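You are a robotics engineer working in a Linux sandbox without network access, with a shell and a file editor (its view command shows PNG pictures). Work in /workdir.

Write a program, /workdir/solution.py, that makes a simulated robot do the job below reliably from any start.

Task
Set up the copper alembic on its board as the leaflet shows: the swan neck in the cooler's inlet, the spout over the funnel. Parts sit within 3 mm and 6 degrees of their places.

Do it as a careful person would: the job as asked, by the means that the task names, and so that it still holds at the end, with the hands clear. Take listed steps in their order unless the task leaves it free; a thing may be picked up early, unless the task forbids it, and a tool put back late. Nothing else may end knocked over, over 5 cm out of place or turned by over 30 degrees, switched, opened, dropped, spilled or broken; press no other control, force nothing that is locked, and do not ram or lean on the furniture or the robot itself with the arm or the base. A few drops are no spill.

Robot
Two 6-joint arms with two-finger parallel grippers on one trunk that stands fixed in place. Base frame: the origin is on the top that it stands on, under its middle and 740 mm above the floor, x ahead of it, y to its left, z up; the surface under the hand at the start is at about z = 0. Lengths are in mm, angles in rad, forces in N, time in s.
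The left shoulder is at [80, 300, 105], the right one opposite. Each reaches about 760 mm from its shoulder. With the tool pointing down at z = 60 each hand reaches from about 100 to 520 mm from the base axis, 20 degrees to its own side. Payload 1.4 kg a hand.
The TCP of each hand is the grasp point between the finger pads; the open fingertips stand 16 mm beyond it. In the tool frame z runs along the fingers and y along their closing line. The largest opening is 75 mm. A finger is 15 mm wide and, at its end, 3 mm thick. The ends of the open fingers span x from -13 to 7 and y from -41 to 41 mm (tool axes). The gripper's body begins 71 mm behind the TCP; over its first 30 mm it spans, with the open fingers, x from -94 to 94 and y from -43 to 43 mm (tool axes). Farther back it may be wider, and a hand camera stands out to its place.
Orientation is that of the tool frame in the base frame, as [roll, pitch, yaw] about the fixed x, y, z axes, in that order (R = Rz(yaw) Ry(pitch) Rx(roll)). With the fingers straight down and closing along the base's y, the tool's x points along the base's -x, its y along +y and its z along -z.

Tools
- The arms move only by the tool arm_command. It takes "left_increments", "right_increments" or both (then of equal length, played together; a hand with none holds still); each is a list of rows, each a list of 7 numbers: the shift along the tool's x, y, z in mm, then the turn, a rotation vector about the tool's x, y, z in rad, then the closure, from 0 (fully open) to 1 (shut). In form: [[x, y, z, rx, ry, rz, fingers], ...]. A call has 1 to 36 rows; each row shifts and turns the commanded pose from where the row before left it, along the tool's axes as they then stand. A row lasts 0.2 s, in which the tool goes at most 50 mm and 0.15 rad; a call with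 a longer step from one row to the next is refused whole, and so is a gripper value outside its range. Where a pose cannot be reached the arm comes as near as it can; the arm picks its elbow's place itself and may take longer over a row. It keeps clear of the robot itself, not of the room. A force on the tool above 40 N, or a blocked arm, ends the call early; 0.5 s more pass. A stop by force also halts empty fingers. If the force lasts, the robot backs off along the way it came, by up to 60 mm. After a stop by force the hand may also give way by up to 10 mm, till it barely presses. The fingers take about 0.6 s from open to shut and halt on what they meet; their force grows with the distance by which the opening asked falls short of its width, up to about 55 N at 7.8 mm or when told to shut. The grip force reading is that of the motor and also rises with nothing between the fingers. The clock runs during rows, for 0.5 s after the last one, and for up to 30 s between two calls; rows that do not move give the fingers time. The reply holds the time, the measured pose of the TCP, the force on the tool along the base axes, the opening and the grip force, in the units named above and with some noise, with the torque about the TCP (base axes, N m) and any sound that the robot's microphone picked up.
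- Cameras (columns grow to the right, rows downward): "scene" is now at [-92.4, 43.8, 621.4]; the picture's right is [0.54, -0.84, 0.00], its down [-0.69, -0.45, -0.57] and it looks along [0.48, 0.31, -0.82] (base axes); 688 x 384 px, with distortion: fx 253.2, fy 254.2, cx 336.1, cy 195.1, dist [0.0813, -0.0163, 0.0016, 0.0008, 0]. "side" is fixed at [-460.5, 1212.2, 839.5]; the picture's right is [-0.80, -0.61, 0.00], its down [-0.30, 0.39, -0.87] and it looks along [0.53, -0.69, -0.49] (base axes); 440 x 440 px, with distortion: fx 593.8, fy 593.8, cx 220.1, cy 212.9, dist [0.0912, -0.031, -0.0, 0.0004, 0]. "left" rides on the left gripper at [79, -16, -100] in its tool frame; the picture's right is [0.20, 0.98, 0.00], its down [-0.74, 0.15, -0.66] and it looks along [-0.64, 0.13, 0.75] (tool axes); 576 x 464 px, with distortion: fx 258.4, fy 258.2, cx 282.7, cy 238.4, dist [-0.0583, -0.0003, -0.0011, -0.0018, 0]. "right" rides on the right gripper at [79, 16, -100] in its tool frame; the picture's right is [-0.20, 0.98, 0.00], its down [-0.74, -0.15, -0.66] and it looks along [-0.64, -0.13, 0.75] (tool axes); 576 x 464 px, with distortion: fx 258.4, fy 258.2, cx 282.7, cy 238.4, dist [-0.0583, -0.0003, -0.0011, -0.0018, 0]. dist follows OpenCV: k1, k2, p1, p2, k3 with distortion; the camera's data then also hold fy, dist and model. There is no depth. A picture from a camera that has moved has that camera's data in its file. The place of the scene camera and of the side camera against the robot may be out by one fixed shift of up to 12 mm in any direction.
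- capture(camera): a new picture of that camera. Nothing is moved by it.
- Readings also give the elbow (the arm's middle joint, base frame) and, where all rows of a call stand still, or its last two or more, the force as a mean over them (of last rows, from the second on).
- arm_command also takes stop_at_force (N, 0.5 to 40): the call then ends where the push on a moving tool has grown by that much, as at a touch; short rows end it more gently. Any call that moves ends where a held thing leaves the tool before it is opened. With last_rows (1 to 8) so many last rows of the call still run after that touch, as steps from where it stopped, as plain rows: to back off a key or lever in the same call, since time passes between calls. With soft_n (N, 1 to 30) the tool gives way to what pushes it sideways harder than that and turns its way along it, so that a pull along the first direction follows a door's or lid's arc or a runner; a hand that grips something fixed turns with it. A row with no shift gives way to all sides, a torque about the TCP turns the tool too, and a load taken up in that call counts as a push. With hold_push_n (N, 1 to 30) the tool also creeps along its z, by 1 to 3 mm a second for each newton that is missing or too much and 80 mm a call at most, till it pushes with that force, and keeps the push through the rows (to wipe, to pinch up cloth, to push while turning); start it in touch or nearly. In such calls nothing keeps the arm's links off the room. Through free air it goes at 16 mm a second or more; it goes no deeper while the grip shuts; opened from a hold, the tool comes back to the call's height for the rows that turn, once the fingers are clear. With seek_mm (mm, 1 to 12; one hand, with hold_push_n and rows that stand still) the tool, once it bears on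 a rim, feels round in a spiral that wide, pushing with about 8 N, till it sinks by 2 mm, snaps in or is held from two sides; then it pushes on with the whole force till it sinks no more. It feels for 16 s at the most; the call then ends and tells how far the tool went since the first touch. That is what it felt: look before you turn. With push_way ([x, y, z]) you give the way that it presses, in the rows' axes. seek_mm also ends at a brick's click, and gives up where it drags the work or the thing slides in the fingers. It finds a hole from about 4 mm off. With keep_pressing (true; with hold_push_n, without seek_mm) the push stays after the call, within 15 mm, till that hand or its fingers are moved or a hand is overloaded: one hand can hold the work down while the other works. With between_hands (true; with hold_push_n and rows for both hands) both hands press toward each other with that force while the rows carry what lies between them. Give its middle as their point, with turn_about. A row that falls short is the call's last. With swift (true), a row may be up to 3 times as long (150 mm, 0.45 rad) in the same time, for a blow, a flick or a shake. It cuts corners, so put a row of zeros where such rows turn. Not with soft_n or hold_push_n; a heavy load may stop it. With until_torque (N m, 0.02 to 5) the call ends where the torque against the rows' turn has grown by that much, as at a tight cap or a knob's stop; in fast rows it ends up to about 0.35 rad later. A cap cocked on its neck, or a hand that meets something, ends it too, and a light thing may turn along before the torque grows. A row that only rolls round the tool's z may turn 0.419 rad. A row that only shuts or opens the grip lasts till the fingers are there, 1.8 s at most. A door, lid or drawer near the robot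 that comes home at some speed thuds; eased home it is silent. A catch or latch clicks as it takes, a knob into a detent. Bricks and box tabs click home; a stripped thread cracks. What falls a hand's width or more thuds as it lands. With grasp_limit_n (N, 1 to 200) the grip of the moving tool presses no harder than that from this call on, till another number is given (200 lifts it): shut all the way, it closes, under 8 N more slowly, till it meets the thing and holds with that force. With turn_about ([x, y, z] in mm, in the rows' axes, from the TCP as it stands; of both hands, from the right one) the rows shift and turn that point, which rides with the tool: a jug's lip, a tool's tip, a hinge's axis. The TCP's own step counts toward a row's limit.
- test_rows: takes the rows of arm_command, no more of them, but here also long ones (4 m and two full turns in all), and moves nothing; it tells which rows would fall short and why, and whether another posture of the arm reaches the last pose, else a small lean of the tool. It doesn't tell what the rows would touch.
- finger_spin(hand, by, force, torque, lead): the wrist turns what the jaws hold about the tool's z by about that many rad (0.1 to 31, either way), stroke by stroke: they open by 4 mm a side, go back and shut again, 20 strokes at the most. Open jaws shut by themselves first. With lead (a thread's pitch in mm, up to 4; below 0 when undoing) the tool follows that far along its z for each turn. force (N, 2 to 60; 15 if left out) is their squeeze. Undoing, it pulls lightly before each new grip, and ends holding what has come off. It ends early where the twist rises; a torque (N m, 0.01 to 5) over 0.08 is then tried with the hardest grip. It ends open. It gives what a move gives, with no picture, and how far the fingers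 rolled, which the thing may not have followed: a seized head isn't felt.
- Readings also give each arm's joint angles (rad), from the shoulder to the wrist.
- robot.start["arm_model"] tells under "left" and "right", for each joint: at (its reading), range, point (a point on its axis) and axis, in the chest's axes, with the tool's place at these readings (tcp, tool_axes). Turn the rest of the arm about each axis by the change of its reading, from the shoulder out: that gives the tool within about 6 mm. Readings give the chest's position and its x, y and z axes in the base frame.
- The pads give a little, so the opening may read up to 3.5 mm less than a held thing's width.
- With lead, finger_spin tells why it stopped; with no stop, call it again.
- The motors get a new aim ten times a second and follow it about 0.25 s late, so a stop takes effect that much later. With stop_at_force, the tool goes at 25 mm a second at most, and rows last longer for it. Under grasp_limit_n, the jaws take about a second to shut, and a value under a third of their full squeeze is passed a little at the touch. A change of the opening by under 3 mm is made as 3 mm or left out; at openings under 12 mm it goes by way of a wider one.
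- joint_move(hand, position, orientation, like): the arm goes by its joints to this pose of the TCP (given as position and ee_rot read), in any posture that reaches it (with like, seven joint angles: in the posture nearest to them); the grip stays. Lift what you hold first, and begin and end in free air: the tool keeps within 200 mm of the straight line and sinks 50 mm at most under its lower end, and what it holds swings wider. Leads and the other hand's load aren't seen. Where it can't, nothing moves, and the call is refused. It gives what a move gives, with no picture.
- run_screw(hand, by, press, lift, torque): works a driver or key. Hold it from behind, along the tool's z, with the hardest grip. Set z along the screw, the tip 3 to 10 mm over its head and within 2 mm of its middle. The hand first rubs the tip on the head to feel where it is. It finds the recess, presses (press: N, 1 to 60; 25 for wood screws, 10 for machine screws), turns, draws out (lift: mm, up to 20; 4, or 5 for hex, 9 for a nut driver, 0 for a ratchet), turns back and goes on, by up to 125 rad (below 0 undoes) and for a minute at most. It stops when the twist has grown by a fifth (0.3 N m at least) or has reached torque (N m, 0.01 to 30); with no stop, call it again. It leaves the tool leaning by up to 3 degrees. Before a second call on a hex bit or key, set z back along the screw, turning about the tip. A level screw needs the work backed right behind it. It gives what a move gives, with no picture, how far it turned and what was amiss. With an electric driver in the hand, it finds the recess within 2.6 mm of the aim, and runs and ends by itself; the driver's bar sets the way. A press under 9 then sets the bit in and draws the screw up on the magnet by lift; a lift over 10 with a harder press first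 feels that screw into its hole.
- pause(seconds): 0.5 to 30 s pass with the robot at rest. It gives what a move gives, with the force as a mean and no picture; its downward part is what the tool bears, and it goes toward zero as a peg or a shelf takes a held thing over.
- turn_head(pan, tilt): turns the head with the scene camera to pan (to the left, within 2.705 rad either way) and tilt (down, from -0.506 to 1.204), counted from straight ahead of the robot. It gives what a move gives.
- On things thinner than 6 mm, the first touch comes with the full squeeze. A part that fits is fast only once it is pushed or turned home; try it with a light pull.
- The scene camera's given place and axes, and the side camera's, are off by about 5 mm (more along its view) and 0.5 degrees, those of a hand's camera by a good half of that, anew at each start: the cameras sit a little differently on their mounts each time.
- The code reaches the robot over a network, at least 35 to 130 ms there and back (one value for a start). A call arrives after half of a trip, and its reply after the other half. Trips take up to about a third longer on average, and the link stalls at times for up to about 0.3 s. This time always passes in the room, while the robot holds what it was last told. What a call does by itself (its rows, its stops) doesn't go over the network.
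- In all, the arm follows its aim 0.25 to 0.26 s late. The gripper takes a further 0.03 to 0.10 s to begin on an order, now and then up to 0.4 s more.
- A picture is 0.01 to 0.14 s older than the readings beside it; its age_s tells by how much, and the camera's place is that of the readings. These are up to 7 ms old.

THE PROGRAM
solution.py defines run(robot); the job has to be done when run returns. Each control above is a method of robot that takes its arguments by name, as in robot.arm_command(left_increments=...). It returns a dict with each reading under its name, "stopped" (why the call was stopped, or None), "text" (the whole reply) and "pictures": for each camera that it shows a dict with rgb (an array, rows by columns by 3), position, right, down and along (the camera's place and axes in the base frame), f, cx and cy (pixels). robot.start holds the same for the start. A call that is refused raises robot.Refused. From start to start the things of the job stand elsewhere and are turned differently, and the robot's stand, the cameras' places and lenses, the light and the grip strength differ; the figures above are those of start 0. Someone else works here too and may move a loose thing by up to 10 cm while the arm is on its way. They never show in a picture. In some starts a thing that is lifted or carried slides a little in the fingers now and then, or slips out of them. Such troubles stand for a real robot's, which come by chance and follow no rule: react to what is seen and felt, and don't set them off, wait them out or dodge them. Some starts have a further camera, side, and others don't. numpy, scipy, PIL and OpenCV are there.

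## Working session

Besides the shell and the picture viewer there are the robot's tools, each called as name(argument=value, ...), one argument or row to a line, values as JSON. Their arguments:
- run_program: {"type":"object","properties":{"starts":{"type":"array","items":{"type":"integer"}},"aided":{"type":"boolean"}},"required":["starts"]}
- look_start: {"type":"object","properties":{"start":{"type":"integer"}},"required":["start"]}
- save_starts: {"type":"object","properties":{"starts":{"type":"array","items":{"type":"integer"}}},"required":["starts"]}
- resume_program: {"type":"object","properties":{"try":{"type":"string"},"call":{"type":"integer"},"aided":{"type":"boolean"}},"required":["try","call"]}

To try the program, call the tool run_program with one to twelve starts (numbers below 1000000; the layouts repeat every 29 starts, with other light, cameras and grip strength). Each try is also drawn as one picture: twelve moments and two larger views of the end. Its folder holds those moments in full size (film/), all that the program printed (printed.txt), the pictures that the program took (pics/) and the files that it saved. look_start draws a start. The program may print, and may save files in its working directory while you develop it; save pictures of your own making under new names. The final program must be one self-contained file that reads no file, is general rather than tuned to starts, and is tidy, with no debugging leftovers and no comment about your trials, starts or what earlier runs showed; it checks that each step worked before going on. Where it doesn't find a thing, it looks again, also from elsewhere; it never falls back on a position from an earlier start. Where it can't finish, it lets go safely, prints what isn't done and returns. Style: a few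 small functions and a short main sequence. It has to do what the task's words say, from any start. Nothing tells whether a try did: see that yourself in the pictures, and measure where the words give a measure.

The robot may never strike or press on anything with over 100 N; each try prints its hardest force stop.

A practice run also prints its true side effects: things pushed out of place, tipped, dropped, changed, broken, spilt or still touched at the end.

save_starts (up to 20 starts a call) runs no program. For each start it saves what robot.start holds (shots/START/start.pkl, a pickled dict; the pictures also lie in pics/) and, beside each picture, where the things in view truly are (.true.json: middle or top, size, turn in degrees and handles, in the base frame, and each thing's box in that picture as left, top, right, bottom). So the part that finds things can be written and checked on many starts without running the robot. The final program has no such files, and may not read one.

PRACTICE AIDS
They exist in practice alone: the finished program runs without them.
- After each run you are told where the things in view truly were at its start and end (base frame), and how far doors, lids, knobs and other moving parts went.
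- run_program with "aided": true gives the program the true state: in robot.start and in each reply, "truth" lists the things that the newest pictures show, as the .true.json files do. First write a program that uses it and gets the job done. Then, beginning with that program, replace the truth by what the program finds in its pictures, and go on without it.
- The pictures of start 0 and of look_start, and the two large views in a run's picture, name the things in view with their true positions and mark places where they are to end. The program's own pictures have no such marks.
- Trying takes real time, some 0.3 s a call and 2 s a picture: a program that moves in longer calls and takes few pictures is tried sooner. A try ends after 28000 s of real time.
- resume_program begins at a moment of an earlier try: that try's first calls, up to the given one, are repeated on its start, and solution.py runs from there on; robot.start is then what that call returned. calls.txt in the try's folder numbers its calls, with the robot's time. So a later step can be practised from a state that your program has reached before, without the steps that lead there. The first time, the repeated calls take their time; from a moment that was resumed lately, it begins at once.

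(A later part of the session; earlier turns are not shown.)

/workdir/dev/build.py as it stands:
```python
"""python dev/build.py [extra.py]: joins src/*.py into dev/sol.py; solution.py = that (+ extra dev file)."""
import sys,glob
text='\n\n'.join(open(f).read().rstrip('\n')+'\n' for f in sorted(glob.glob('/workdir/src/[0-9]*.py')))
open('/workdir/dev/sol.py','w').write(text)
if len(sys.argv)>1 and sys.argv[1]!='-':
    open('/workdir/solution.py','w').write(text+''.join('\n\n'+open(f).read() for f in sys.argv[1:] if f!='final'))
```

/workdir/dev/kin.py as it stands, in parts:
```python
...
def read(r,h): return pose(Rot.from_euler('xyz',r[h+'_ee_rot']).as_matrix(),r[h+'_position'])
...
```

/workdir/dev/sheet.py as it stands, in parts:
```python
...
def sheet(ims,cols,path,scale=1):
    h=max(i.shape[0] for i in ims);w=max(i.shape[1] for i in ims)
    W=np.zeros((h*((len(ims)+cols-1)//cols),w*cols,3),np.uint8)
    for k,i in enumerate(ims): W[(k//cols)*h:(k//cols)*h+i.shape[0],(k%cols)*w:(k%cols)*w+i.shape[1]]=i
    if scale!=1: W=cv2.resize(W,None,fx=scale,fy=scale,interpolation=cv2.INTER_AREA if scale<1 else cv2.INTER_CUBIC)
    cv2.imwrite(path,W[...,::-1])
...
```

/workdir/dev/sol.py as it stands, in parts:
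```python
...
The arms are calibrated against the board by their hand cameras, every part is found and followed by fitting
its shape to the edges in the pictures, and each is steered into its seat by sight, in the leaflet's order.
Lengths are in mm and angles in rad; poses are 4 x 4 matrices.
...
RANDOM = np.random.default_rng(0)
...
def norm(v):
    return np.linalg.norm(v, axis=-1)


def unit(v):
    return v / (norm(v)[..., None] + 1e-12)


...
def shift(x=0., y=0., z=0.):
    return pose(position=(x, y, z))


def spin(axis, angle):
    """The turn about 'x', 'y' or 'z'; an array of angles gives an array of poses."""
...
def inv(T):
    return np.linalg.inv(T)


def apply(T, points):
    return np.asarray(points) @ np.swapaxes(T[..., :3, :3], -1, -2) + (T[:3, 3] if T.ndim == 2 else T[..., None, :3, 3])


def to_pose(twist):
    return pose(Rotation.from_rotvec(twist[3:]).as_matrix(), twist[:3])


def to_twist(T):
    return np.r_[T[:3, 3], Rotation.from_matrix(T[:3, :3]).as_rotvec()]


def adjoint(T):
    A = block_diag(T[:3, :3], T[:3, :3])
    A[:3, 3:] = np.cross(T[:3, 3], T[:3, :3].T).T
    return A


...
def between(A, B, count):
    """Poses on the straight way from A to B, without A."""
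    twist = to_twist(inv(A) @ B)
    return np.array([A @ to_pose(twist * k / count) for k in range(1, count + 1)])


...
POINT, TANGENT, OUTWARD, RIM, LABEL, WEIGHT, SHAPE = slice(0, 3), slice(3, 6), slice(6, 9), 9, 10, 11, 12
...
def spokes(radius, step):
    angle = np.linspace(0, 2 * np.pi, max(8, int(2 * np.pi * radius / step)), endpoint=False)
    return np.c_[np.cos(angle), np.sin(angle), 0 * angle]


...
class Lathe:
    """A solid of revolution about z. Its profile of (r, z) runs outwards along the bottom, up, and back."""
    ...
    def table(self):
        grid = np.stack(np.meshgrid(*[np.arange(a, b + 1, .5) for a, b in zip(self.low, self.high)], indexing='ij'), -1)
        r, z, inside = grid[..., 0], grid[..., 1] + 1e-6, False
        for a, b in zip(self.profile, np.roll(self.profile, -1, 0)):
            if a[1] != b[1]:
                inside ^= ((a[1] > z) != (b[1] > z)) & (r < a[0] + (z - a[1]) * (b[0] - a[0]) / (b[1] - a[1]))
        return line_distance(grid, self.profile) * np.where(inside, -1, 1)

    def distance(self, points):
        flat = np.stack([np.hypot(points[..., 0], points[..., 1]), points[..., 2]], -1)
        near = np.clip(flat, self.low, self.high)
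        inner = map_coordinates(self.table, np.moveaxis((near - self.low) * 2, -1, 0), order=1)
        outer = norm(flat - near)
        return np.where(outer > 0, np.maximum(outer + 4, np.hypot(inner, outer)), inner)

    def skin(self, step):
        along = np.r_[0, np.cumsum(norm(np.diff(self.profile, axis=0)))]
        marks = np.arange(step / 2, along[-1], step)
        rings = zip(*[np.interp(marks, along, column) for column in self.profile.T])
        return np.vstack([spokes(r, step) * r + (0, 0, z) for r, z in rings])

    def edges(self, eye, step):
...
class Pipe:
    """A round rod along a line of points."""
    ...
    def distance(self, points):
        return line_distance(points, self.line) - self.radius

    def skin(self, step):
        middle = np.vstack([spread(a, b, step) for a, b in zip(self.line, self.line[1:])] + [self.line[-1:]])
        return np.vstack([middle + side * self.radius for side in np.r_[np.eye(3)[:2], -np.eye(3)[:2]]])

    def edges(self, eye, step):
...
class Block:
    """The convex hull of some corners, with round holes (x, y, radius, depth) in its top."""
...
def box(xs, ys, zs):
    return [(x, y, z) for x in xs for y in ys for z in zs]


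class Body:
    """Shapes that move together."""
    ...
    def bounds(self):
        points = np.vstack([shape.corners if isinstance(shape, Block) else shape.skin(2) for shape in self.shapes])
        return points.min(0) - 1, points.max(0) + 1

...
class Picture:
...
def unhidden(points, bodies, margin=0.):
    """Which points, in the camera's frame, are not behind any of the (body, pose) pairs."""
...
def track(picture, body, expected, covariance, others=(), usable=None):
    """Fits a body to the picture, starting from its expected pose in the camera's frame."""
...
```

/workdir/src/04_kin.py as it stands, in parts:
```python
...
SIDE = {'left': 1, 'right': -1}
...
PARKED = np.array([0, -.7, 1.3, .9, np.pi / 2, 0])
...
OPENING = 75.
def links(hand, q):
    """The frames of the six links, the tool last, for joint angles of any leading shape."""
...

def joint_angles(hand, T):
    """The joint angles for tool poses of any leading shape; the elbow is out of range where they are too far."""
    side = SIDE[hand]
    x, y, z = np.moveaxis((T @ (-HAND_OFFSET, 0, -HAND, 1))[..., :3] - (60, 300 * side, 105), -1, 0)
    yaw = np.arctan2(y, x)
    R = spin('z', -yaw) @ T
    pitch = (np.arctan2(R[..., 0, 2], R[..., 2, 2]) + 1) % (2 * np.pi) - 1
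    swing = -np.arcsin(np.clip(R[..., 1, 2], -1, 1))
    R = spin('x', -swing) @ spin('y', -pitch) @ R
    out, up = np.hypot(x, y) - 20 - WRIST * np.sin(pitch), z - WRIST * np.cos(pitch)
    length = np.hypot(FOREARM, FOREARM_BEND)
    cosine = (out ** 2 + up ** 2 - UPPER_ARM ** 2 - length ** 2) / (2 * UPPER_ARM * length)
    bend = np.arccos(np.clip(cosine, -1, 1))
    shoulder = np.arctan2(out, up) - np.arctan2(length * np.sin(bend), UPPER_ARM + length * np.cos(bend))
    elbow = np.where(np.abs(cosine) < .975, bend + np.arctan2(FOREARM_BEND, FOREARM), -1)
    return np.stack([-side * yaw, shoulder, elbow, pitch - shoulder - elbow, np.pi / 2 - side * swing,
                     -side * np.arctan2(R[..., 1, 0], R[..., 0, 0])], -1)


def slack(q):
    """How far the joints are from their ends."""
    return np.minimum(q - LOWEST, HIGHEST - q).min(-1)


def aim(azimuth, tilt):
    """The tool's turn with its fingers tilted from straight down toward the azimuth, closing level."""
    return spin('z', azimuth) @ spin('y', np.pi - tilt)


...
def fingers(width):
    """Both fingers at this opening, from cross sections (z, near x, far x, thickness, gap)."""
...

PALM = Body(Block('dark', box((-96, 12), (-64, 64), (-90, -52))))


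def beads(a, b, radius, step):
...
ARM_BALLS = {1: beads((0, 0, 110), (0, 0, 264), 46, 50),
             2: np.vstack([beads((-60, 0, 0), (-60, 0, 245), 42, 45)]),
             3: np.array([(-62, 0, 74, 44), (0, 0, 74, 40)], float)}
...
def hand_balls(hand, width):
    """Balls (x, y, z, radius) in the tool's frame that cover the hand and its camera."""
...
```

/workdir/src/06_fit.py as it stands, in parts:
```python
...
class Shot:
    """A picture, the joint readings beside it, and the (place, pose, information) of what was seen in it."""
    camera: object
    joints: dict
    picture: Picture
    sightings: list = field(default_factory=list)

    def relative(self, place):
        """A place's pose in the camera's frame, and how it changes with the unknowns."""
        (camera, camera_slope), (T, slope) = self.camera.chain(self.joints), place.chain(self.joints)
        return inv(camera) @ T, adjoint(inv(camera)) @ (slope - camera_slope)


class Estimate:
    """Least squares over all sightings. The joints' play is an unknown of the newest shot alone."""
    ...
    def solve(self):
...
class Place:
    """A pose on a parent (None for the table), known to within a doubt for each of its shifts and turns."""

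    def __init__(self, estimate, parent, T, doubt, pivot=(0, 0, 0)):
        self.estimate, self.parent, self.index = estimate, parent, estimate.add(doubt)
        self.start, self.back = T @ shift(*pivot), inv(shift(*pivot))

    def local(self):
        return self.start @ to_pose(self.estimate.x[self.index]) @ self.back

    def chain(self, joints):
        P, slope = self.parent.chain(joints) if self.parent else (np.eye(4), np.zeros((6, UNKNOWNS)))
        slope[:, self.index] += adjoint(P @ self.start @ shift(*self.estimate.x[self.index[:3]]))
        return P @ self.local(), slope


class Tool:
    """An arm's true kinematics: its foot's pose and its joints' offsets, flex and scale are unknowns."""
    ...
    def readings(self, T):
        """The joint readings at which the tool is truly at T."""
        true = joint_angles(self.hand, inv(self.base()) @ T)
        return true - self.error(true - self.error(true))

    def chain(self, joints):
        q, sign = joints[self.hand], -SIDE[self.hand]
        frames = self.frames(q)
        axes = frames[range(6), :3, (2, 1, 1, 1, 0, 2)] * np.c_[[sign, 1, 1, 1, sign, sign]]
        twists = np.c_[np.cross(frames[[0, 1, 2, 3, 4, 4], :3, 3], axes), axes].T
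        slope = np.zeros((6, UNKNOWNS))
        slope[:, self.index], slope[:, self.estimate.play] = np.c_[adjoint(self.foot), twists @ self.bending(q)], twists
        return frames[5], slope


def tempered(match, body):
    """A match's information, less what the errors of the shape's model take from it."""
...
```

View /tmp/a.png

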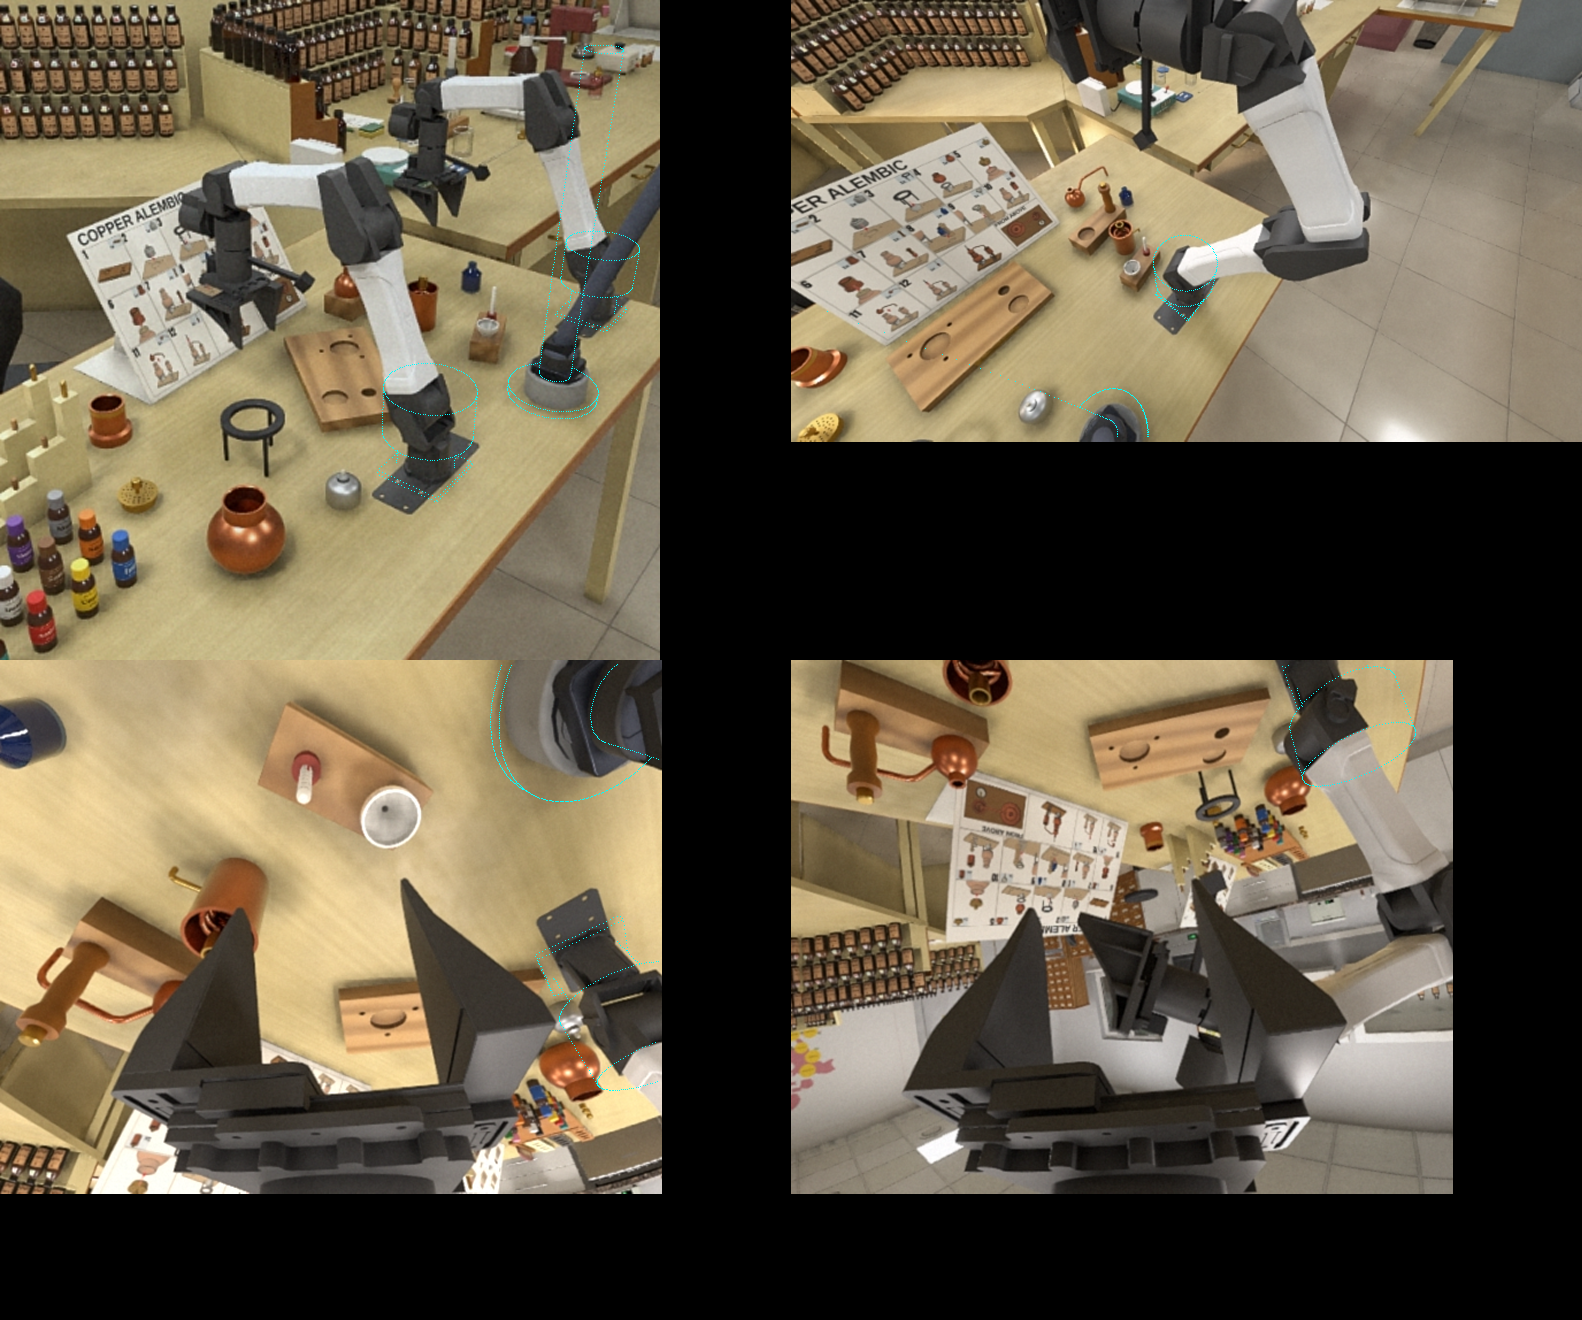

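```bash
cd /workdir; sed -i 's/shot\.joints/shot.state/g; s/self\.joints/self.state/g; s/    joints: dict/    state: dict/; s/def chain(self, joints)/def chain(self, state)/; s/chain(joints)/chain(state)/; s/joints\[self.hand\]/state[self.hand]/; s/A picture, the joint readings beside it, and/A picture, the joint readings and places at its time, and/' src/06_fit.py
cat > src/03_parts.py <<'E'
# ---------------------------------------------------------------- the things of the job

@dataclass
class Grip:
    """Where the pads meet a part: their middle in its frame, the width there, and the opening to come with."""
    y: float
    z: float
    width: float
    opening: float = 75.


@dataclass
class Kind:
    """A thing's shape and symmetry (0 if round); for a part also its seat, how deep it enters, and its grips."""
    body: Body
    symmetry: int = 0
    support: str = None
    seat: np.ndarray = None
    depth: float = 0.
    grips: tuple = ()
    squeeze: float = 40.


LEGS = spokes(1, 2)[:0]
LEGS = [(42 * np.cos(angle), 42 * np.sin(angle)) for angle in np.radians([30, 150, 270])]

KINDS = {
    'board': Kind(Body(Block('wood', box((-135, 135), (-75, 75), (0, 23)),
                             [(-70, 20, 26, 8), (75, 20, 12.3, 14), (75, -37, 21, 8)] + [(x - 70, y + 20, 4.2, 10) for x, y in LEGS])), 1),
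    'leaflet': Kind(Body(Block('paper', [(x, y, z) for x in (-210, 210) for y, z in ((-96, 0), (96, 0), (0, 265))])), 1),
    'helmet rest': Kind(Body(Block('wood', box((-80, 80), (-33, 33), (0, 40)), [(55, 0, 12.3, 14), (-45, 0, 23, 14)])), 1),
    'glass rest': Kind(Body(Block('wood', box((-55, 55), (-25, 25), (0, 40)), [(-30, 0, 5, 30), (30, 0, 5, 34)])), 1),
    'burner': Kind(Body(Lathe('silver', [(0, 0), (25, 0), (25, 28), (20, 35), (9, 39), (9, 44), (3, 44), (3, 52), (0, 52)])),
                   0, 'board', shift(-70, 20, 15), 8, (Grip(0, 28, 50),)),
    'tripod': Kind(Body(Lathe('dark', [(31, 76), (31, 72), (47, 72), (47, 80), (31, 80), (31, 76)]),
                        *[Pipe('dark', 3.5, [(x, y, 3.5), (x, y, 72)]) for x, y in LEGS]),
                   3, 'board', shift(-70, 20, 13), 10, (Grip(39, 78, 16, 40), Grip(-39, 78, 16, 40))),
    'pot': Kind(Body(Lathe('copper', [(0, 0), (28, 0), (42, 11), (49, 25), (51, 38), (48, 53), (40, 66), (28, 75), (28, 92), (25.5, 92), (25.5, 70), (0, 70)])),
                0, 'tripod', shift(z=76), 4, (Grip(0, 93, 56),)),
    'sieve': Kind(Body(Lathe('brass', [(0, 0), (24, 0), (24, 13), (27.5, 13), (27.5, 17), (3, 17), (3, 28), (7, 28), (7, 42), (0, 42)])),
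                  0, 'pot', shift(z=79), 13, (Grip(0, 40, 14, 40),)),
    'column': Kind(Body(Lathe('copper', [(0, 20), (29, 20), (29, 0), (32.5, 0), (32.5, 18), (26, 24), (26, 62), (23, 62), (23, 24), (0, 24)])),
                   0, 'pot', shift(z=78), 18, (Grip(0, 50, 52),)),
    'pillar': Kind(Body(Lathe('wood', [(0, 0), (11.5, 0), (11.5, 14), (16, 14), (16, 24), (11, 32), (13, 60), (10, 84), (16, 94), (16, 104), (8, 104), (8, 116), (0, 116)])),
                   0, 'board', shift(75, 20, 9), 14, (Grip(0, 98, 32, 60),)),
    'bottle': Kind(Body(Lathe('blue', [(0, 0), (20, 0), (20, 38), (8, 50), (8, 60), (5.5, 60), (5.5, 40), (0, 40)])),
                   0, 'board', shift(75, -37, 15), 8, (Grip(0, 34, 40, 66),)),
    'funnel': Kind(Body(Lathe('white', [(0, 0), (4, 0), (4, 20), (18, 38), (18, 44), (16, 44), (16, 38), (0, 22)])),
                   0, 'bottle', shift(z=38), 22, (Grip(0, 42, 36, 62),)),
    'cooler': Kind(Body(Lathe('copper', [(0, 0), (29, 0), (29, 85), (26, 85), (26, 70), (0, 70)]),
                        Lathe('brass', [(0, 82), (9, 82), (9, 100), (6, 100), (6, 86), (0, 86)]),
                        Pipe('brass', 3, [(0, -28, 20), (0, -52, 18), (0, -57, 13), (0, -57, 6)])),
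                   1, 'pillar', shift(z=104), 12, (Grip(0, 66, 58),)),
    'helmet': Kind(Body(Lathe('copper', [(0, 0), (22, 0), (22, 14), (29, 14), (29, 30), (24, 46), (11, 56), (11, 66), (7, 66), (7, 50), (0, 50)]),
                        Pipe('copper', 4, [(22, 0, 45), (55, 0, 75), (135, 0, 55), (145, 0, 45), (145, 0, 4)])),
                   1, 'column', shift(z=48), 14, (Grip(0, 34, 58),)),
    'thermometer': Kind(Body(Lathe('white', [(0, 0), (4, 0), (4, 32), (9, 32), (9, 48), (4.5, 48), (4.5, 100), (0, 100)])),
                        0, 'helmet', shift(z=34), 32, (Grip(0, 50, 18, 45),)),
}
ORDER = ('burner', 'tripod', 'pot', 'sieve', 'column', 'pillar', 'bottle', 'funnel', 'cooler', 'helmet', 'thermometer')
E
sed -i '/^LEGS = spokes/d' src/03_parts.py
cat >> src/04_kin.py <<'E'


FOOT = Body(Block('dark', box((-38, 38), (-102, 102), (0, 8))), Lathe('dark', [(0, 0), (45, 0), (45, 60), (62, 70), (62, 150), (0, 150)]))
POST = Body(Lathe('dark', [(0, 0), (60, 0), (60, 50), (48, 60), (48, 120), (0, 120)]), Pipe('dark', 28, [(0, 0, 80), (-160, 0, 400), (-120, 0, 640)]))
TRUNK = [(POST, shift()), (FOOT, shift(60, 300)), (FOOT, shift(60, -300))]
E
cat > src/07_arm.py <<'E'
# ---------------------------------------------------------------- moving an arm

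MARGIN = 24.


class Blocked(Trouble):
    """The arm was stopped, or there is no free way for it."""


def gaps(points, radii, obstacles):
    """The least gap between each row of balls and the table or the (body, pose) pairs, up to 40."""
    gap = np.minimum(points[..., 2] - radii, 40)
    reach = np.broadcast_to(radii, gap.shape)
    for body, T in obstacles:
        near = norm(points - apply(T, body.middle)) - reach < norm(body.bounds[1] - body.middle) + 40
        if near.any():
            gap[near] = np.minimum(gap[near], body.distance(apply(inv(T), points[near]), 40 + radii.max()) - reach[near])
    return gap.min(-1)


class Arm:
    """Poses are true poses of the tool over the table, as far as the estimate knows them; q are joint readings."""

    def __init__(self, bench, hand):
        self.bench, self.hand, self.tool = bench, hand, Tool(bench.estimate, hand)
        mount = inv(self.reading) @ Picture(bench.robot.start['pictures'][hand]).given
        self.camera = Place(bench.estimate, self.tool, mount, [3] * 3 + [.005] * 3)
        self.closure, self.load = 0., None

    @property
    def reading(self):
        turn = Rotation.from_euler('xyz', self.bench.readings[self.hand + '_ee_rot'])
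        return pose(turn.as_matrix(), self.bench.readings[self.hand + '_position'])

    @property
    def q(self):
        return joint_angles(self.hand, self.reading, 1)

    @property
    def pose(self):
        return self.tool.frames(self.q)[5]

    @property
    def width(self):
        return float(self.bench.readings[self.hand + '_width'])

    def bearing(self, point):
        return np.arctan2(point[1] - 300 * SIDE[self.hand], point[0] - 60)

    def play(self, start, poses, **options):
        """Steps the command through poses given as they read, counted from `start`."""
        rows = [[*to_twist(inv(A) @ B).tolist(), self.closure] for A, B in zip([start, *poses], poses)]
        for i in range(0, len(rows), 36):
            self.bench.order('arm_command', **{self.hand + '_increments': rows[i:i + 36]}, **options)
            if self.bench.readings['stopped']:
                raise Blocked(self.bench.readings['stopped'])

    def as_read(self, T):
        q = self.tool.readings(T)
        if slack(q) < 0:
            raise Blocked('out of reach')
        return links(self.hand, q)[5]

    def glide(self, T, step=10., gain=1.):
        """Goes straight to a pose, or this share of the way."""
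        start = self.reading
        way = to_twist(inv(start) @ self.as_read(T)) * gain
        self.play(start, between(start, start @ to_pose(way), 1 + int(max(norm(way[:3]) / step, norm(way[3:]) / .06))))

    def settle(self, T, tolerance=.8, point=(0, 0, 0)):
        """Corrects the joints' friction until this point of the tool is where T has it."""
        for _ in range(6):
            now = self.pose
            if norm(apply(T, point) - apply(now, point)) < tolerance and norm(to_twist(inv(now) @ T)[3:]) < tolerance / 50:
                return
            self.glide(T, gain=.7)

    def set_fingers(self, width, **options):
        self.closure = float(np.clip(1 - width / OPENING, 0, 1))
        self.play(np.eye(4), [np.eye(4)] * 3, **options)

    def balls(self, q, width):
        """The centres and radii of balls that cover the arm, and of those that cover the hand."""
        frames, hand = self.tool.frames(q), hand_balls(self.hand, round(width))
        arm = np.concatenate([apply(frames[link], balls[:, :3]) for link, balls in ARM_BALLS.items()], -2)
        return (arm, np.concatenate([balls[:, 3] for balls in ARM_BALLS.values()])), (apply(frames[5], hand[:, :3]), hand[:, 3])

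    def clearance(self, q, obstacles, width=None, load=None):
        """The least gap at each row of joint readings; a load is a (body, pose in the hand) pair."""
        arm, hand = self.balls(q, self.width if width is None else width)
        gap = np.minimum(gaps(*arm, obstacles + TRUNK[:1]), gaps(*hand, obstacles + TRUNK))
        if load:
            points = apply(self.tool.frames(q)[5] @ load[1], load[0].skin)
            gap = np.minimum(gap, gaps(points, np.zeros(1), obstacles + TRUNK))
        return gap

    def body(self):
        """The arm as an obstacle for the other one."""
        frames = self.tool.frames(self.q)
        line = [frames[1][:3, 3], frames[2][:3, 3], apply(frames[2], (-60, 0, 40)), frames[3][:3, 3], frames[4][:3, 3]]
        return [(Body(Pipe('dark', 48, line)), shift()), (WHOLE_HAND, frames[5])]

    def route(self, goal):
        """Joint readings between which the way is straight and free."""
        start, obstacles = self.q, self.bench.obstacles(self, self.load)
        load = self.load and (self.load.body, self.load.place.local())
        ends = np.array([start, goal])
        room = self.clearance(ends, obstacles, load=load)

        def upright(q):
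            return (self.tool.frames(q)[5] @ load[1])[:, 2, 2] if load else np.ones(len(q))

        def free(a, b):
            q = np.linspace(a, b, 2 + int(np.abs(b - a).max() / .03))
            needed = np.minimum(MARGIN, (room - 3 + 50 * norm((q[:, None] - ends)[..., :3])).min(1))
            return upright(q).min() > upright(ends).min() - .2 and (self.clearance(q, obstacles, load=load) > needed).all()

        return shortened(connection(start, goal, free), free)

    def travel(self, goal):
        """Goes to joint readings by a free way."""
        way = self.route(goal)
        for a, b in zip(way, way[1:]):
            fine = links(self.hand, np.linspace(a, b, 21))[5]
            steps = np.array([to_twist(inv(A) @ B) for A, B in zip(fine, fine[1:])]) * 20
            count = 2 + int(max(norm(steps[:, :3]).max() / 36, norm(steps[:, 3:]).max() / .11))
            share = np.r_[.25, 1:count, count - .25, count] / count
            self.play(self.reading, links(self.hand, a + np.outer(share, b - a))[5])


def connection(start, goal, free):
    """Grows a tree of free ways from either end until they meet."""
    if free(start, goal):
        return [start, goal]
    trees = [[start]], [[goal]]
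    for attempt in range(500):
        via = start + np.clip(RANDOM.uniform(-.3, 1.3), 0, 1) * (goal - start)
        via = via + (RANDOM.normal(size=6) - (0, .8, .5, -.8, 0, 0)) * RANDOM.uniform(.03, min(.6, .15 + attempt / 100))
        if slack(via) < .06 or via[2] < .55 or not free(via, via):
            continue
        nearest = [sorted(tree, key=lambda way: norm(way[-1] - via))[:3] for tree in trees]
        ways = [next((way for way in near if free(way[-1], via)), None) for near in nearest]
        if all(ways):
            return ways[0] + [via] + ways[1][::-1]
        for tree, way in zip(trees, ways):
            tree += [way + [via]] if way else []
    raise Blocked('no free way')


def shortened(way, free):
    for i in range(len(way) - 2, 0, -1):
        if free(way[i - 1], way[i + 1]):
            del way[i]
    return way
E
python - <<'E'
import re
p='/workdir/src/04_kin.py';s=open(p).read()
s=s.replace('def joint_angles(hand, T):','def joint_angles(hand, T, stretch=.975):').replace('np.abs(cosine) < .975','np.abs(cosine) <= stretch')
s=s.replace("(-90, -52))))\n","(-90, -52))))\nWHOLE_HAND = Body(Block('dark', box((-100, 106), (-66, 66), (-200, 16))))\n")
open(p,'w').write(s)
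E
cat > src/08_bench.py <<'E'
# ---------------------------------------------------------------- what is known of the things, and looking at them

STANDING = (1, 1, .001, .0002, .0002, .012)
SEATED = (.7, .7, .5, .008, .008, .02)
HELD = (2, .7, 2, .03, .03, .02)


class Thing:
    """Something on the table. Its place is on the table, on another thing, or in a hand."""

    def __init__(self, name):
        self.name, self.kind, self.body = name, KINDS[name], KINDS[name].body
        self.place = self.wander = self.pivot = None

    def chain(self, state):
        return state[self].chain(state)

    def put(self, estimate, parent, T, doubt, wander=None, pivot=None):
        """Gives it a new place; `wander` is how far it may shift there between two looks."""
        self.wander = self.wander if wander is None else np.array(wander) * (1, 1, 1, 1, 1, 1)
        self.pivot = self.pivot if pivot is None else pivot
        self.place = Place(estimate, parent, T, np.array(doubt), self.pivot)


class Bench:
    def __init__(self, robot):
        self.robot, self.readings, self.estimate = robot, dict(robot.start), Estimate()
        self.things = {name: Thing(name) for name in KINDS}
        self.arms = [Arm(self, hand) for hand in SIDE]

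    def order(self, control, **arguments):
        self.readings = getattr(self.robot, control)(**arguments)

    def known(self):
        return [thing for thing in self.things.values() if thing.place]

    def state(self):
        return {arm.hand: arm.q for arm in self.arms} | {thing: thing.place for thing in self.known()}

    def pose(self, thing):
        return thing.chain(self.state())[0]

    def obstacles(self, arm, *left_out):
        state = self.state()
        things = [(thing.body, thing.chain(state)[0]) for thing in self.known() if thing not in left_out]
        return things + [part for other in self.arms if other is not arm for part in other.body()]

    def shoot(self, arm):
        picture = Picture(self.robot.capture(camera=arm.hand)['pictures'][arm.hand])
        self.estimate.shots.append(Shot(arm.camera, self.state(), picture))
        self.estimate.solve()
        return self.estimate.shots[-1]

    def hiding(self, arm, camera, thing):
        """What may hide a thing from the arm's camera at this pose, as (body, pose in the camera's frame)."""
        own = [(body, inv(arm.camera.local())) for body in (fingers(round(arm.width, 1)), PALM)]
        return own + [(body, inv(camera) @ T) for body, T in self.obstacles(arm, thing) + TRUNK]

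    def learn_mount(self, arm, shot):
        """Finds how the camera sits on the hand from the outlines of the open fingers."""
        def usable(edges):
            return (edges[:, RIM] > 0) & (edges[:, 2] > -35) & (np.abs(edges[:, TANGENT][:, 2]) > .3)

        expected, slope = shot.relative(arm.tool)
        match = track(shot.picture, fingers(OPENING), expected, slope @ self.estimate.covariance @ slope.T, usable=usable)
        if match.quality > .5:
            shot.sightings.append((arm.tool, match.T, tempered(match, fingers(OPENING)) / 4))
            self.estimate.solve()

    def sight(self, arm, shot, thing):
        """Fits a thing to a shot and takes the result into the estimate; None if it is not in view."""
        expected, slope = shot.relative(thing)
        covariance = slope @ self.estimate.covariance @ slope.T
        swing = adjoint(expected @ thing.pivot) * thing.wander
        others = self.hiding(arm, arm.camera.chain(shot.state)[0], thing)
        match = track(shot.picture, thing.body, expected, 2 * covariance + swing @ swing.T, others)
        if match.count < 25:
            return None
        if match.quality < .5:
            return False
        information, surprise = tempered(match, thing.body), to_twist(match.T @ inv(expected))
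        if surprise @ np.linalg.solve(np.eye(6) + information @ covariance, information) @ surprise > 25:
            thing.put(self.estimate, thing.place.parent, thing.place.local(), 2 * thing.wander)
            shot.state[thing] = thing.place
        shot.sightings.append((thing, match.T, information))
        self.estimate.solve()
        return True

    def look(self, arm, *things):
        shot = self.shoot(arm)
        return {thing: self.sight(arm, shot, thing) for thing in things}

    def view(self, arm, thing, distance, unlike=()):
        """Brings the arm's camera to where it sees a thing well, from a direction unlike the given ones."""
        T, count = self.pose(thing), 300
        point, mount = apply(T, thing.body.middle), arm.camera.local()
        turns = aim(arm.bearing(point) + RANDOM.uniform(-1.2, 1.2, count), RANDOM.uniform(-.1, 1.1, count))
        poses = shift(*point) @ turns @ shift(*-apply(mount, distance * unit(np.array([0, -.45, 1]))))
        q = arm.tool.readings(poses)
        usable = np.flatnonzero(slack(q) > .08)
        usable = usable[arm.clearance(q[usable], self.obstacles(arm, arm.load)) > 38][:25]
        if not len(usable):
            raise Blocked(f'no place from which to see the {thing.name}')

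        def merit(i):
            camera = poses[i] @ mount
            points = apply(inv(camera) @ T, thing.body.skin[::1 + len(thing.body.skin) // 40])
            way = unit(camera[:3, 3] - point)
            novelty = min([norm(way - other) for other in unlike] + [1])
            return 2 * unhidden(points, self.hiding(arm, camera, thing)).mean() + novelty + way[2] / 2

        best = max(usable, key=merit)
        arm.travel(q[best])
        return unit((poses[best] @ mount)[:3, 3] - point)
E
python - <<'E'
p='/workdir/src/06_fit.py';s=open(p).read()
s=s.replace('''    """A pose on a parent (None for the table), known to within a doubt for each of its shifts and turns."""

    def __init__(self, estimate, parent, T, doubt, pivot=(0, 0, 0)):''','''    """A pose on a parent (None for the table), known to within a doubt for each shift and turn of a pivot on it."""

    def __init__(self, estimate, parent, T, doubt, pivot=np.eye(4)):''').replace("T @ shift(*pivot), inv(shift(*pivot))","T @ pivot, inv(pivot)")
open(p,'w').write(s)
E
cat > dev/aid.py <<'E'
# dev-only helpers
import pickle,time
np.set_printoptions(suppress=True,linewidth=200,precision=2)
TRUE={'still board':'board','spirit burner':'burner','burner tripod':'tripod','copper pot':'pot','herb sieve':'sieve','herb column':'column','cooler pillar':'pillar','receiver bottle':'bottle','small funnel':'funnel','coil cooler':'cooler','swan neck helmet':'helmet','still thermometer':'thermometer','leaflet':'leaflet','helmet rest':'helmet rest','glass rest':'glass rest'}
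MIDDLE={'cooler':(0,-15.8,50),'helmet':(60,0,39.5)}
def true_poses(truth):
    out={}
    for t in truth or ():
        n=TRUE.get(t['name'])
        if n is None or n in out: continue
        if n=='leaflet' and t['centre'][1]>560: continue
        m=MIDDLE.get(n,(0,0,t['size'][2]/2))
        T=shift(*t['centre'])@spin('z',np.radians(t['yaw']))@spin('y',np.radians(t['tilt'])*(n=='helmet'))@shift(*-np.array(m,float))
        if t['tilt']==0: T[2,3]=t['foot_top_z'][0]
        out[n]=T
    return out
class Spy:
    """wraps the robot; logs pictures and keeps the newest truth"""
    def __init__(s,robot): s.r=robot; s.start=robot.start; s.Refused=robot.Refused; s.log=[]; s.last=dict(robot.start); s.truth=true_poses(robot.start.get('truth')); s.tag=''; s.calls=0
    def __getattr__(s,name):
        def call(**k):
            r=getattr(s.r,name)(**k); s.calls+=1
            if r.get('truth'): s.truth.update(true_poses(r['truth']))
            if name=='capture': s.log.append((s.tag,k['camera'],{a:b for a,b in {**s.last,**r}.items() if a not in('text','arm_model')}))
            else: s.last=r
            return r
        return call
    def save(s): pickle.dump((s.start,s.log),open('log.pkl','wb'))
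E
cat > dev/collect.py <<'E'
def run(robot):
    spy=Spy(robot);b=Bench(spy)
    try:
        def seed(names=None):
            for n,T in spy.truth.items():
                if names is None or n in names: b.things[n].put(b.estimate,None,T,(.3,.3,.001,.0002,.0002,.005) if n not in('pillar','funnel','thermometer','helmet') else (.5,.5,.4,.01,.01,.01),np.array(STANDING)*.01,np.eye(4))
        seed()
        for a in b.arms: a.travel(PARKED)
        for pan in (-.5,.5,0): b.order('turn_head',pan=pan,tilt=.9); spy.tag='survey'; spy.capture(camera='scene')
        seed();B=b.things['board']
        for a in b.arms:
            seen=[]
            for k in range(5):
                try: seen.append(b.view(a,B,(300,260,220,220,220)[k],seen))
                except Blocked as e: print(e); continue
                spy.tag='board';old=spy.truth['board'];shot=b.shoot(a)
                if norm(to_twist(inv(old)@spy.truth['board']))>1: seed(['board']);shot.state[B]=B.place;print('moved')
                b.learn_mount(a,shot);print(a.hand,b.sight(a,shot,B),len(shot.sightings),a.camera.local()[:3,3])
            for n in ORDER+('helmet rest','glass rest'):
                t=b.things[n];p=b.pose(t)[:3,3]
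                if min(b.arms,key=lambda a:norm(p[:2]-(60,300*SIDE[a.hand]))) is not a: continue
                seen=[]
                for k in range(6 if n in ORDER else 2):
                    try: seen.append(b.view(a,t,(175,190,210)[k%3]+25*(n in('pot','pillar','thermometer','cooler','helmet')),seen+[np.array([0,0,1.]),unit(np.r_[(60,300*SIDE[a.hand])-p[:2],400])]*(k<4)))
                    except Blocked as e: print(n,e); continue
                    spy.tag=n;old=spy.truth[n];shot=b.shoot(a)
                    if norm(to_twist(inv(old)@spy.truth[n]))>1: seed([n]);print('moved',n)
            a.travel(PARKED)
    finally: spy.save()
E
python dev/build.py dev/aid.py dev/collect.py; python -c "import solution"
```

```text
(no output)
```

run_program(
  starts=[17,19,26],
  aided=true,
)

```text
start 17: the program ran to its end; ended at 295 s after 140 calls; force stops 0; side effects: to side0 tipped; to side1 tipped; to side1 was pushed out of place; to side0 was pushed out of place; picture: runs/011_start17/film.png
truly, at the start (base frame, mm): still board middle [381.0, 44.0, 12.0], turned -87.0 degrees; spirit burner middle [148.0, 53.0, 26.0], turned -167.0 degrees; burner tripod middle [195.0, 204.0, 40.0], turned 93.0 degrees; copper pot middle [229.0, 356.0, 46.0], turned 177.0 degrees; herb sieve middle [409.0, 294.0, 21.0], turned 8.0 degrees; herb column middle [539.0, 267.0, 31.0], turned -167.0 degrees; cooler pillar middle [386.0, -349.0, 84.0], turned -82.0 degrees; receiver bottle middle [401.0, -422.0, 30.0], turned 140.0 degrees; small funnel middle [191.0, -244.0, 42.0], turned -80.0 degrees; coil cooler middle [283.0, -316.0, 50.0], turned 1.0 degrees; swan neck helmet middle [530.0, -381.0, 30.0], turned -81.0 degrees; still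 thermometer middle [201.0, -303.0, 58.0], turned -80.0 degrees; helmet rest middle [379.0, -294.0, 20.0], turned -82.0 degrees; stepped side middle [430.0, 465.0, 92.0], turned 180.0 degrees; stepped side middle [495.0, 465.0, 92.0], turned 180.0 degrees; essence phial middle [369.0, 465.0, 38.0], turned -90.0 degrees
truly, at the end (base frame, mm): still board middle [381.0, 44.0, 12.0], turned -87.0 degrees; spirit burner middle [148.0, 53.0, 26.0], turned -167.0 degrees; burner tripod middle [195.0, 204.0, 40.0], turned 93.0 degrees; copper pot middle [229.0, 356.0, 46.0], turned 177.0 degrees; herb sieve middle [409.0, 294.0, 21.0], turned 8.0 degrees; herb column middle [539.0, 267.0, 31.0], turned -167.0 degrees; cooler pillar middle [386.0, -349.0, 84.0], turned -82.0 degrees; receiver bottle middle [401.0, -422.0, 30.0], turned 140.0 degrees; small funnel middle [191.0, -244.0, 42.0], turned -80.0 degrees; coil cooler middle [283.0, -316.0, 50.0], turned 1.0 degrees; swan neck helmet middle [530.0, -381.0, 30.0], turned -81.0 degrees; still thermometer middle [201.0, -303.0, 58.0], turned -80.0 degrees
left True 2 [  79.23  -13.34 -101.21]
left True 2 [  79.15  -13.45 -101.13]
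left True 2 [  79.22  -13.55 -101.34]
left True 2 [  79.08  -13.6  -101.24]
left True 2 [  78.99  -13.63 -101.15]
burner no place from which to see the burner
burner no place from which to see the burner
tripod no place from which to see the tripod
tripod no place from which to see the tripod
tripod no place from which to see the tripod
tripod no place from which to see the tripod
pot no place from which to see the pot
pot no place from which to see the pot
column no place from which to see the column
column no place from which to see the column
column no place from which to see the column
column no place from which to see the column
right True 2 [ 76.48  15.54 -97.84]
right True 2 [ 76.15  15.54 -97.13]
right True 2 [ 76.27  15.41 -97.13]
right True 2 [ 76.35  15.32 -97.16]
right True 2 [ 76.49  15.49 -97.24]
bottle no place from which to see the bottle
bottle no place from which to see the bottle
cooler no place from which to see the cooler
thermometer no place from which to see the thermometer
thermometer no place from which to see the thermometer
helmet rest no place from which to see the helmet rest
glass rest no place from which to see the glass rest
glass rest no place from which to see the glass rest

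start 19: the program ran to its end; ended at 301 s after 141 calls; force stops 0; side effects: to side0 tipped; to side0 was pushed out of place; picture: runs/011_start19/film.png
truly, at the start (base frame, mm): still board middle [373.0, -78.0, 12.0], turned 93.0 degrees; spirit burner middle [121.0, 117.0, 26.0], turned 128.0 degrees; burner tripod middle [354.0, 133.0, 40.0], turned -89.0 degrees; copper pot middle [270.0, 255.0, 46.0], turned -174.0 degrees; herb sieve middle [252.0, 109.0, 21.0], turned -12.0 degrees; herb column middle [498.0, 220.0, 31.0], turned -59.0 degrees; cooler pillar middle [412.0, -409.0, 84.0], turned -94.0 degrees; receiver bottle middle [299.0, -526.0, 30.0], turned 26.0 degrees; small funnel middle [315.0, -326.0, 42.0], turned -124.0 degrees; coil cooler middle [185.0, -90.0, 50.0], turned 141.0 degrees; swan neck helmet middle [440.0, -365.0, 52.0], turned -69.0 degrees; still thermometer middle [281.0, -376.0, 58.0], turned -124.0 degrees; helmet rest middle [415.0, -354.0, 20.0], turned -94.0 degrees; glass rest middle [298.0, -351.0, 20.0], turned -124.0 degrees; stepped side middle [430.0, 415.0, 92.0], turned 180.0 degrees; stepped side middle [495.0, 415.0, 92.0], turned 180.0 degrees
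truly, at the end (base frame, mm): still board middle [373.0, -78.0, 12.0], turned 93.0 degrees; spirit burner middle [166.0, 56.0, 26.0], turned 134.0 degrees; burner tripod middle [354.0, 133.0, 40.0], turned -89.0 degrees; copper pot middle [270.0, 255.0, 46.0], turned -174.0 degrees; herb sieve middle [252.0, 109.0, 21.0], turned -12.0 degrees; herb column middle [498.0, 220.0, 31.0], turned -59.0 degrees; cooler pillar middle [412.0, -409.0, 84.0], turned -94.0 degrees; receiver bottle middle [299.0, -526.0, 30.0], turned 26.0 degrees; small funnel middle [315.0, -326.0, 42.0], turned -124.0 degrees; coil cooler middle [185.0, -90.0, 50.0], turned 141.0 degrees; swan neck helmet middle [440.0, -365.0, 52.0], turned -69.0 degrees; still thermometer middle [281.0, -376.0, 58.0], turned -124.0 degrees
left True 2 [  82.93  -17.33 -100.9 ]
left True 2 [  82.97  -17.31 -100.9 ]
left True 2 [  82.88  -17.25 -101.  ]
left True 2 [  82.91  -17.28 -101.05]
left True 2 [  82.91  -17.18 -101.13]
burner no place from which to see the burner
burner no place from which to see the burner
tripod no place from which to see the tripod
tripod no place from which to see the tripod
tripod no place from which to see the tripod
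tripod no place from which to see the tripod
pot no place from which to see the pot
pot no place from which to see the pot
column no place from which to see the column
column no place from which to see the column
right True 2 [  81.94   17.95 -101.07]
right True 2 [  82.18   18.08 -100.88]
right True 2 [  82.26   18.29 -100.82]
right True 2 [  82.27   18.27 -100.92]
right True 2 [  82.28   18.27 -100.92]
bottle no place from which to see the bottle
bottle no place from which to see the bottle
funnel no place from which to see the funnel
funnel no place from which to see the funnel
helmet rest no place from which to see the helmet rest
helmet rest no place from which to see the helmet rest
glass rest no place from which to see the glass rest
glass rest no place from which to see the glass rest

start 26: the program ran to its end; ended at 337 s after 143 calls; force stops 0; side effects: to side0 tipped; to side1 tipped; to side0 was pushed out of place; to side1 was pushed out of place; picture: runs/011_start26/film.png
truly, at the start (base frame, mm): still board middle [339.0, -20.0, 12.0], turned -93.0 degrees; spirit burner middle [196.0, -100.0, 26.0], turned -97.0 degrees; burner tripod middle [293.0, 252.0, 40.0], turned 106.0 degrees; copper pot middle [220.0, 403.0, 46.0], turned 152.0 degrees; herb sieve middle [159.0, 169.0, 21.0], turned -119.0 degrees; herb column middle [426.0, 353.0, 31.0], turned -146.0 degrees; cooler pillar middle [408.0, -319.0, 84.0], turned -90.0 degrees; receiver bottle middle [141.0, -32.0, 30.0], turned -77.0 degrees; small funnel middle [284.0, -207.0, 42.0], turned -80.0 degrees; coil cooler middle [273.0, -364.0, 50.0], turned 101.0 degrees; swan neck helmet middle [593.0, -299.0, 30.0], turned -3.0 degrees; still thermometer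 middle [295.0, -266.0, 58.0], turned -80.0 degrees; helmet rest middle [408.0, -264.0, 20.0], turned -90.0 degrees; glass rest middle [289.0, -236.0, 20.0], turned -80.0 degrees; stepped side middle [430.0, 515.0, 92.0], turned 180.0 degrees; stepped side middle [495.0, 515.0, 92.0], turned 180.0 degrees
truly, at the end (base frame, mm): still board middle [339.0, -20.0, 12.0], turned -93.0 degrees; spirit burner middle [196.0, -100.0, 26.0], turned -97.0 degrees; burner tripod middle [293.0, 252.0, 40.0], turned 106.0 degrees; copper pot middle [220.0, 403.0, 46.0], turned 152.0 degrees; herb sieve middle [159.0, 169.0, 21.0], turned -119.0 degrees; herb column middle [426.0, 353.0, 31.0], turned -146.0 degrees; cooler pillar middle [408.0, -319.0, 84.0], turned -90.0 degrees; receiver bottle middle [141.0, -32.0, 30.0], turned -77.0 degrees; small funnel middle [284.0, -207.0, 42.0], turned -80.0 degrees; coil cooler middle [273.0, -364.0, 50.0], turned 101.0 degrees; swan neck helmet middle [593.0, -299.0, 30.0], turned -3.0 degrees; still thermometer middle [295.0, -266.0, 58.0], turned -80.0 degrees
left True 2 [ 80.44 -14.83 -99.48]
left True 2 [ 80.45 -14.98 -99.2 ]
left True 2 [ 80.5  -15.12 -99.3 ]
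left True 2 [ 80.67 -15.24 -99.37]
left True 2 [ 80.48 -15.33 -99.26]
tripod no place from which to see the tripod
tripod no place from which to see the tripod
tripod no place from which to see the tripod
tripod no place from which to see the tripod
pot no place from which to see the pot
pot no place from which to see the pot
column no place from which to see the column
column no place from which to see the column
right True 2 [  82.03   17.14 -101.81]
right True 2 [  81.93   17.27 -101.68]
right True 2 [  82.08   17.19 -101.81]
right True 2 [  82.2    17.19 -102.01]
right True 2 [  82.1    17.3  -101.91]
burner no place from which to see the burner
burner no place from which to see the burner
bottle no place from which to see the bottle
bottle no place from which to see the bottle
funnel no place from which to see the funnel
funnel no place from which to see the funnel
helmet rest no place from which to see the helmet rest
glass rest no place from which to see the glass rest
glass rest no place from which to see the glass rest
```

```bash
cd /workdir; cat > /tmp/a.py <<'E'
import sys,pickle,json,glob; sys.path.insert(0,'/workdir/dev')
from sol import *; from sheet import *
tr=pickle.load(open('truth.pkl','rb'))
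print([(s,t['centre'][:2],tr['still board'][s]['centre'][1],tr['leaflet'][s]['centre'][1] if s in tr['leaflet'] else None) for s,t in tr['stepped side'].items()])
ims=[]
for s in (17,19,26):
    st,log=pickle.load(open(f'runs/011_start{s}/log.pkl','rb'))
    ims+=[log[1][2]['pictures']['scene']['rgb'],log[2][2]['pictures']['scene']['rgb']]
sheet(ims,2,'/tmp/a.png',1.1)
E
python /tmp/a.py
```

```text
[(0, [430.0, 715.0], 186.0, 228.0), (1, [430.0, 615.0], 87.0, 120.0), (3, [495.0, 415.0], -115.0, None), (4, [495.0, 315.0], -235.0, None), (5, [495.0, 615.0], 95.0, 90.0), (6, [495.0, 315.0], -196.0, None), (7, [430.0, 615.0], 93.0, 122.0), (9, [430.0, 715.0], 194.0, 178.0), (10, [495.0, 315.0], -229.0, None), (13, [430.0, 715.0], 207.0, 158.0), (14, [495.0, 565.0], 61.0, None), (15, [495.0, 315.0], -206.0, None), (17, [495.0, 465.0], 44.0, None), (18, [430.0, 715.0], 222.0, 230.0), (19, [495.0, 415.0], -78.0, None), (20, [430.0, 715.0], 200.0, 281.0), (22, [495.0, 615.0], 93.0, None), (23, [430.0, 715.0], 196.0, 254.0), (26, [495.0, 515.0], -20.0, None), (27, [430.0, 715.0], 189.0, 203.0), (28, [495.0, 615.0], 115.0, 116.0)]
```

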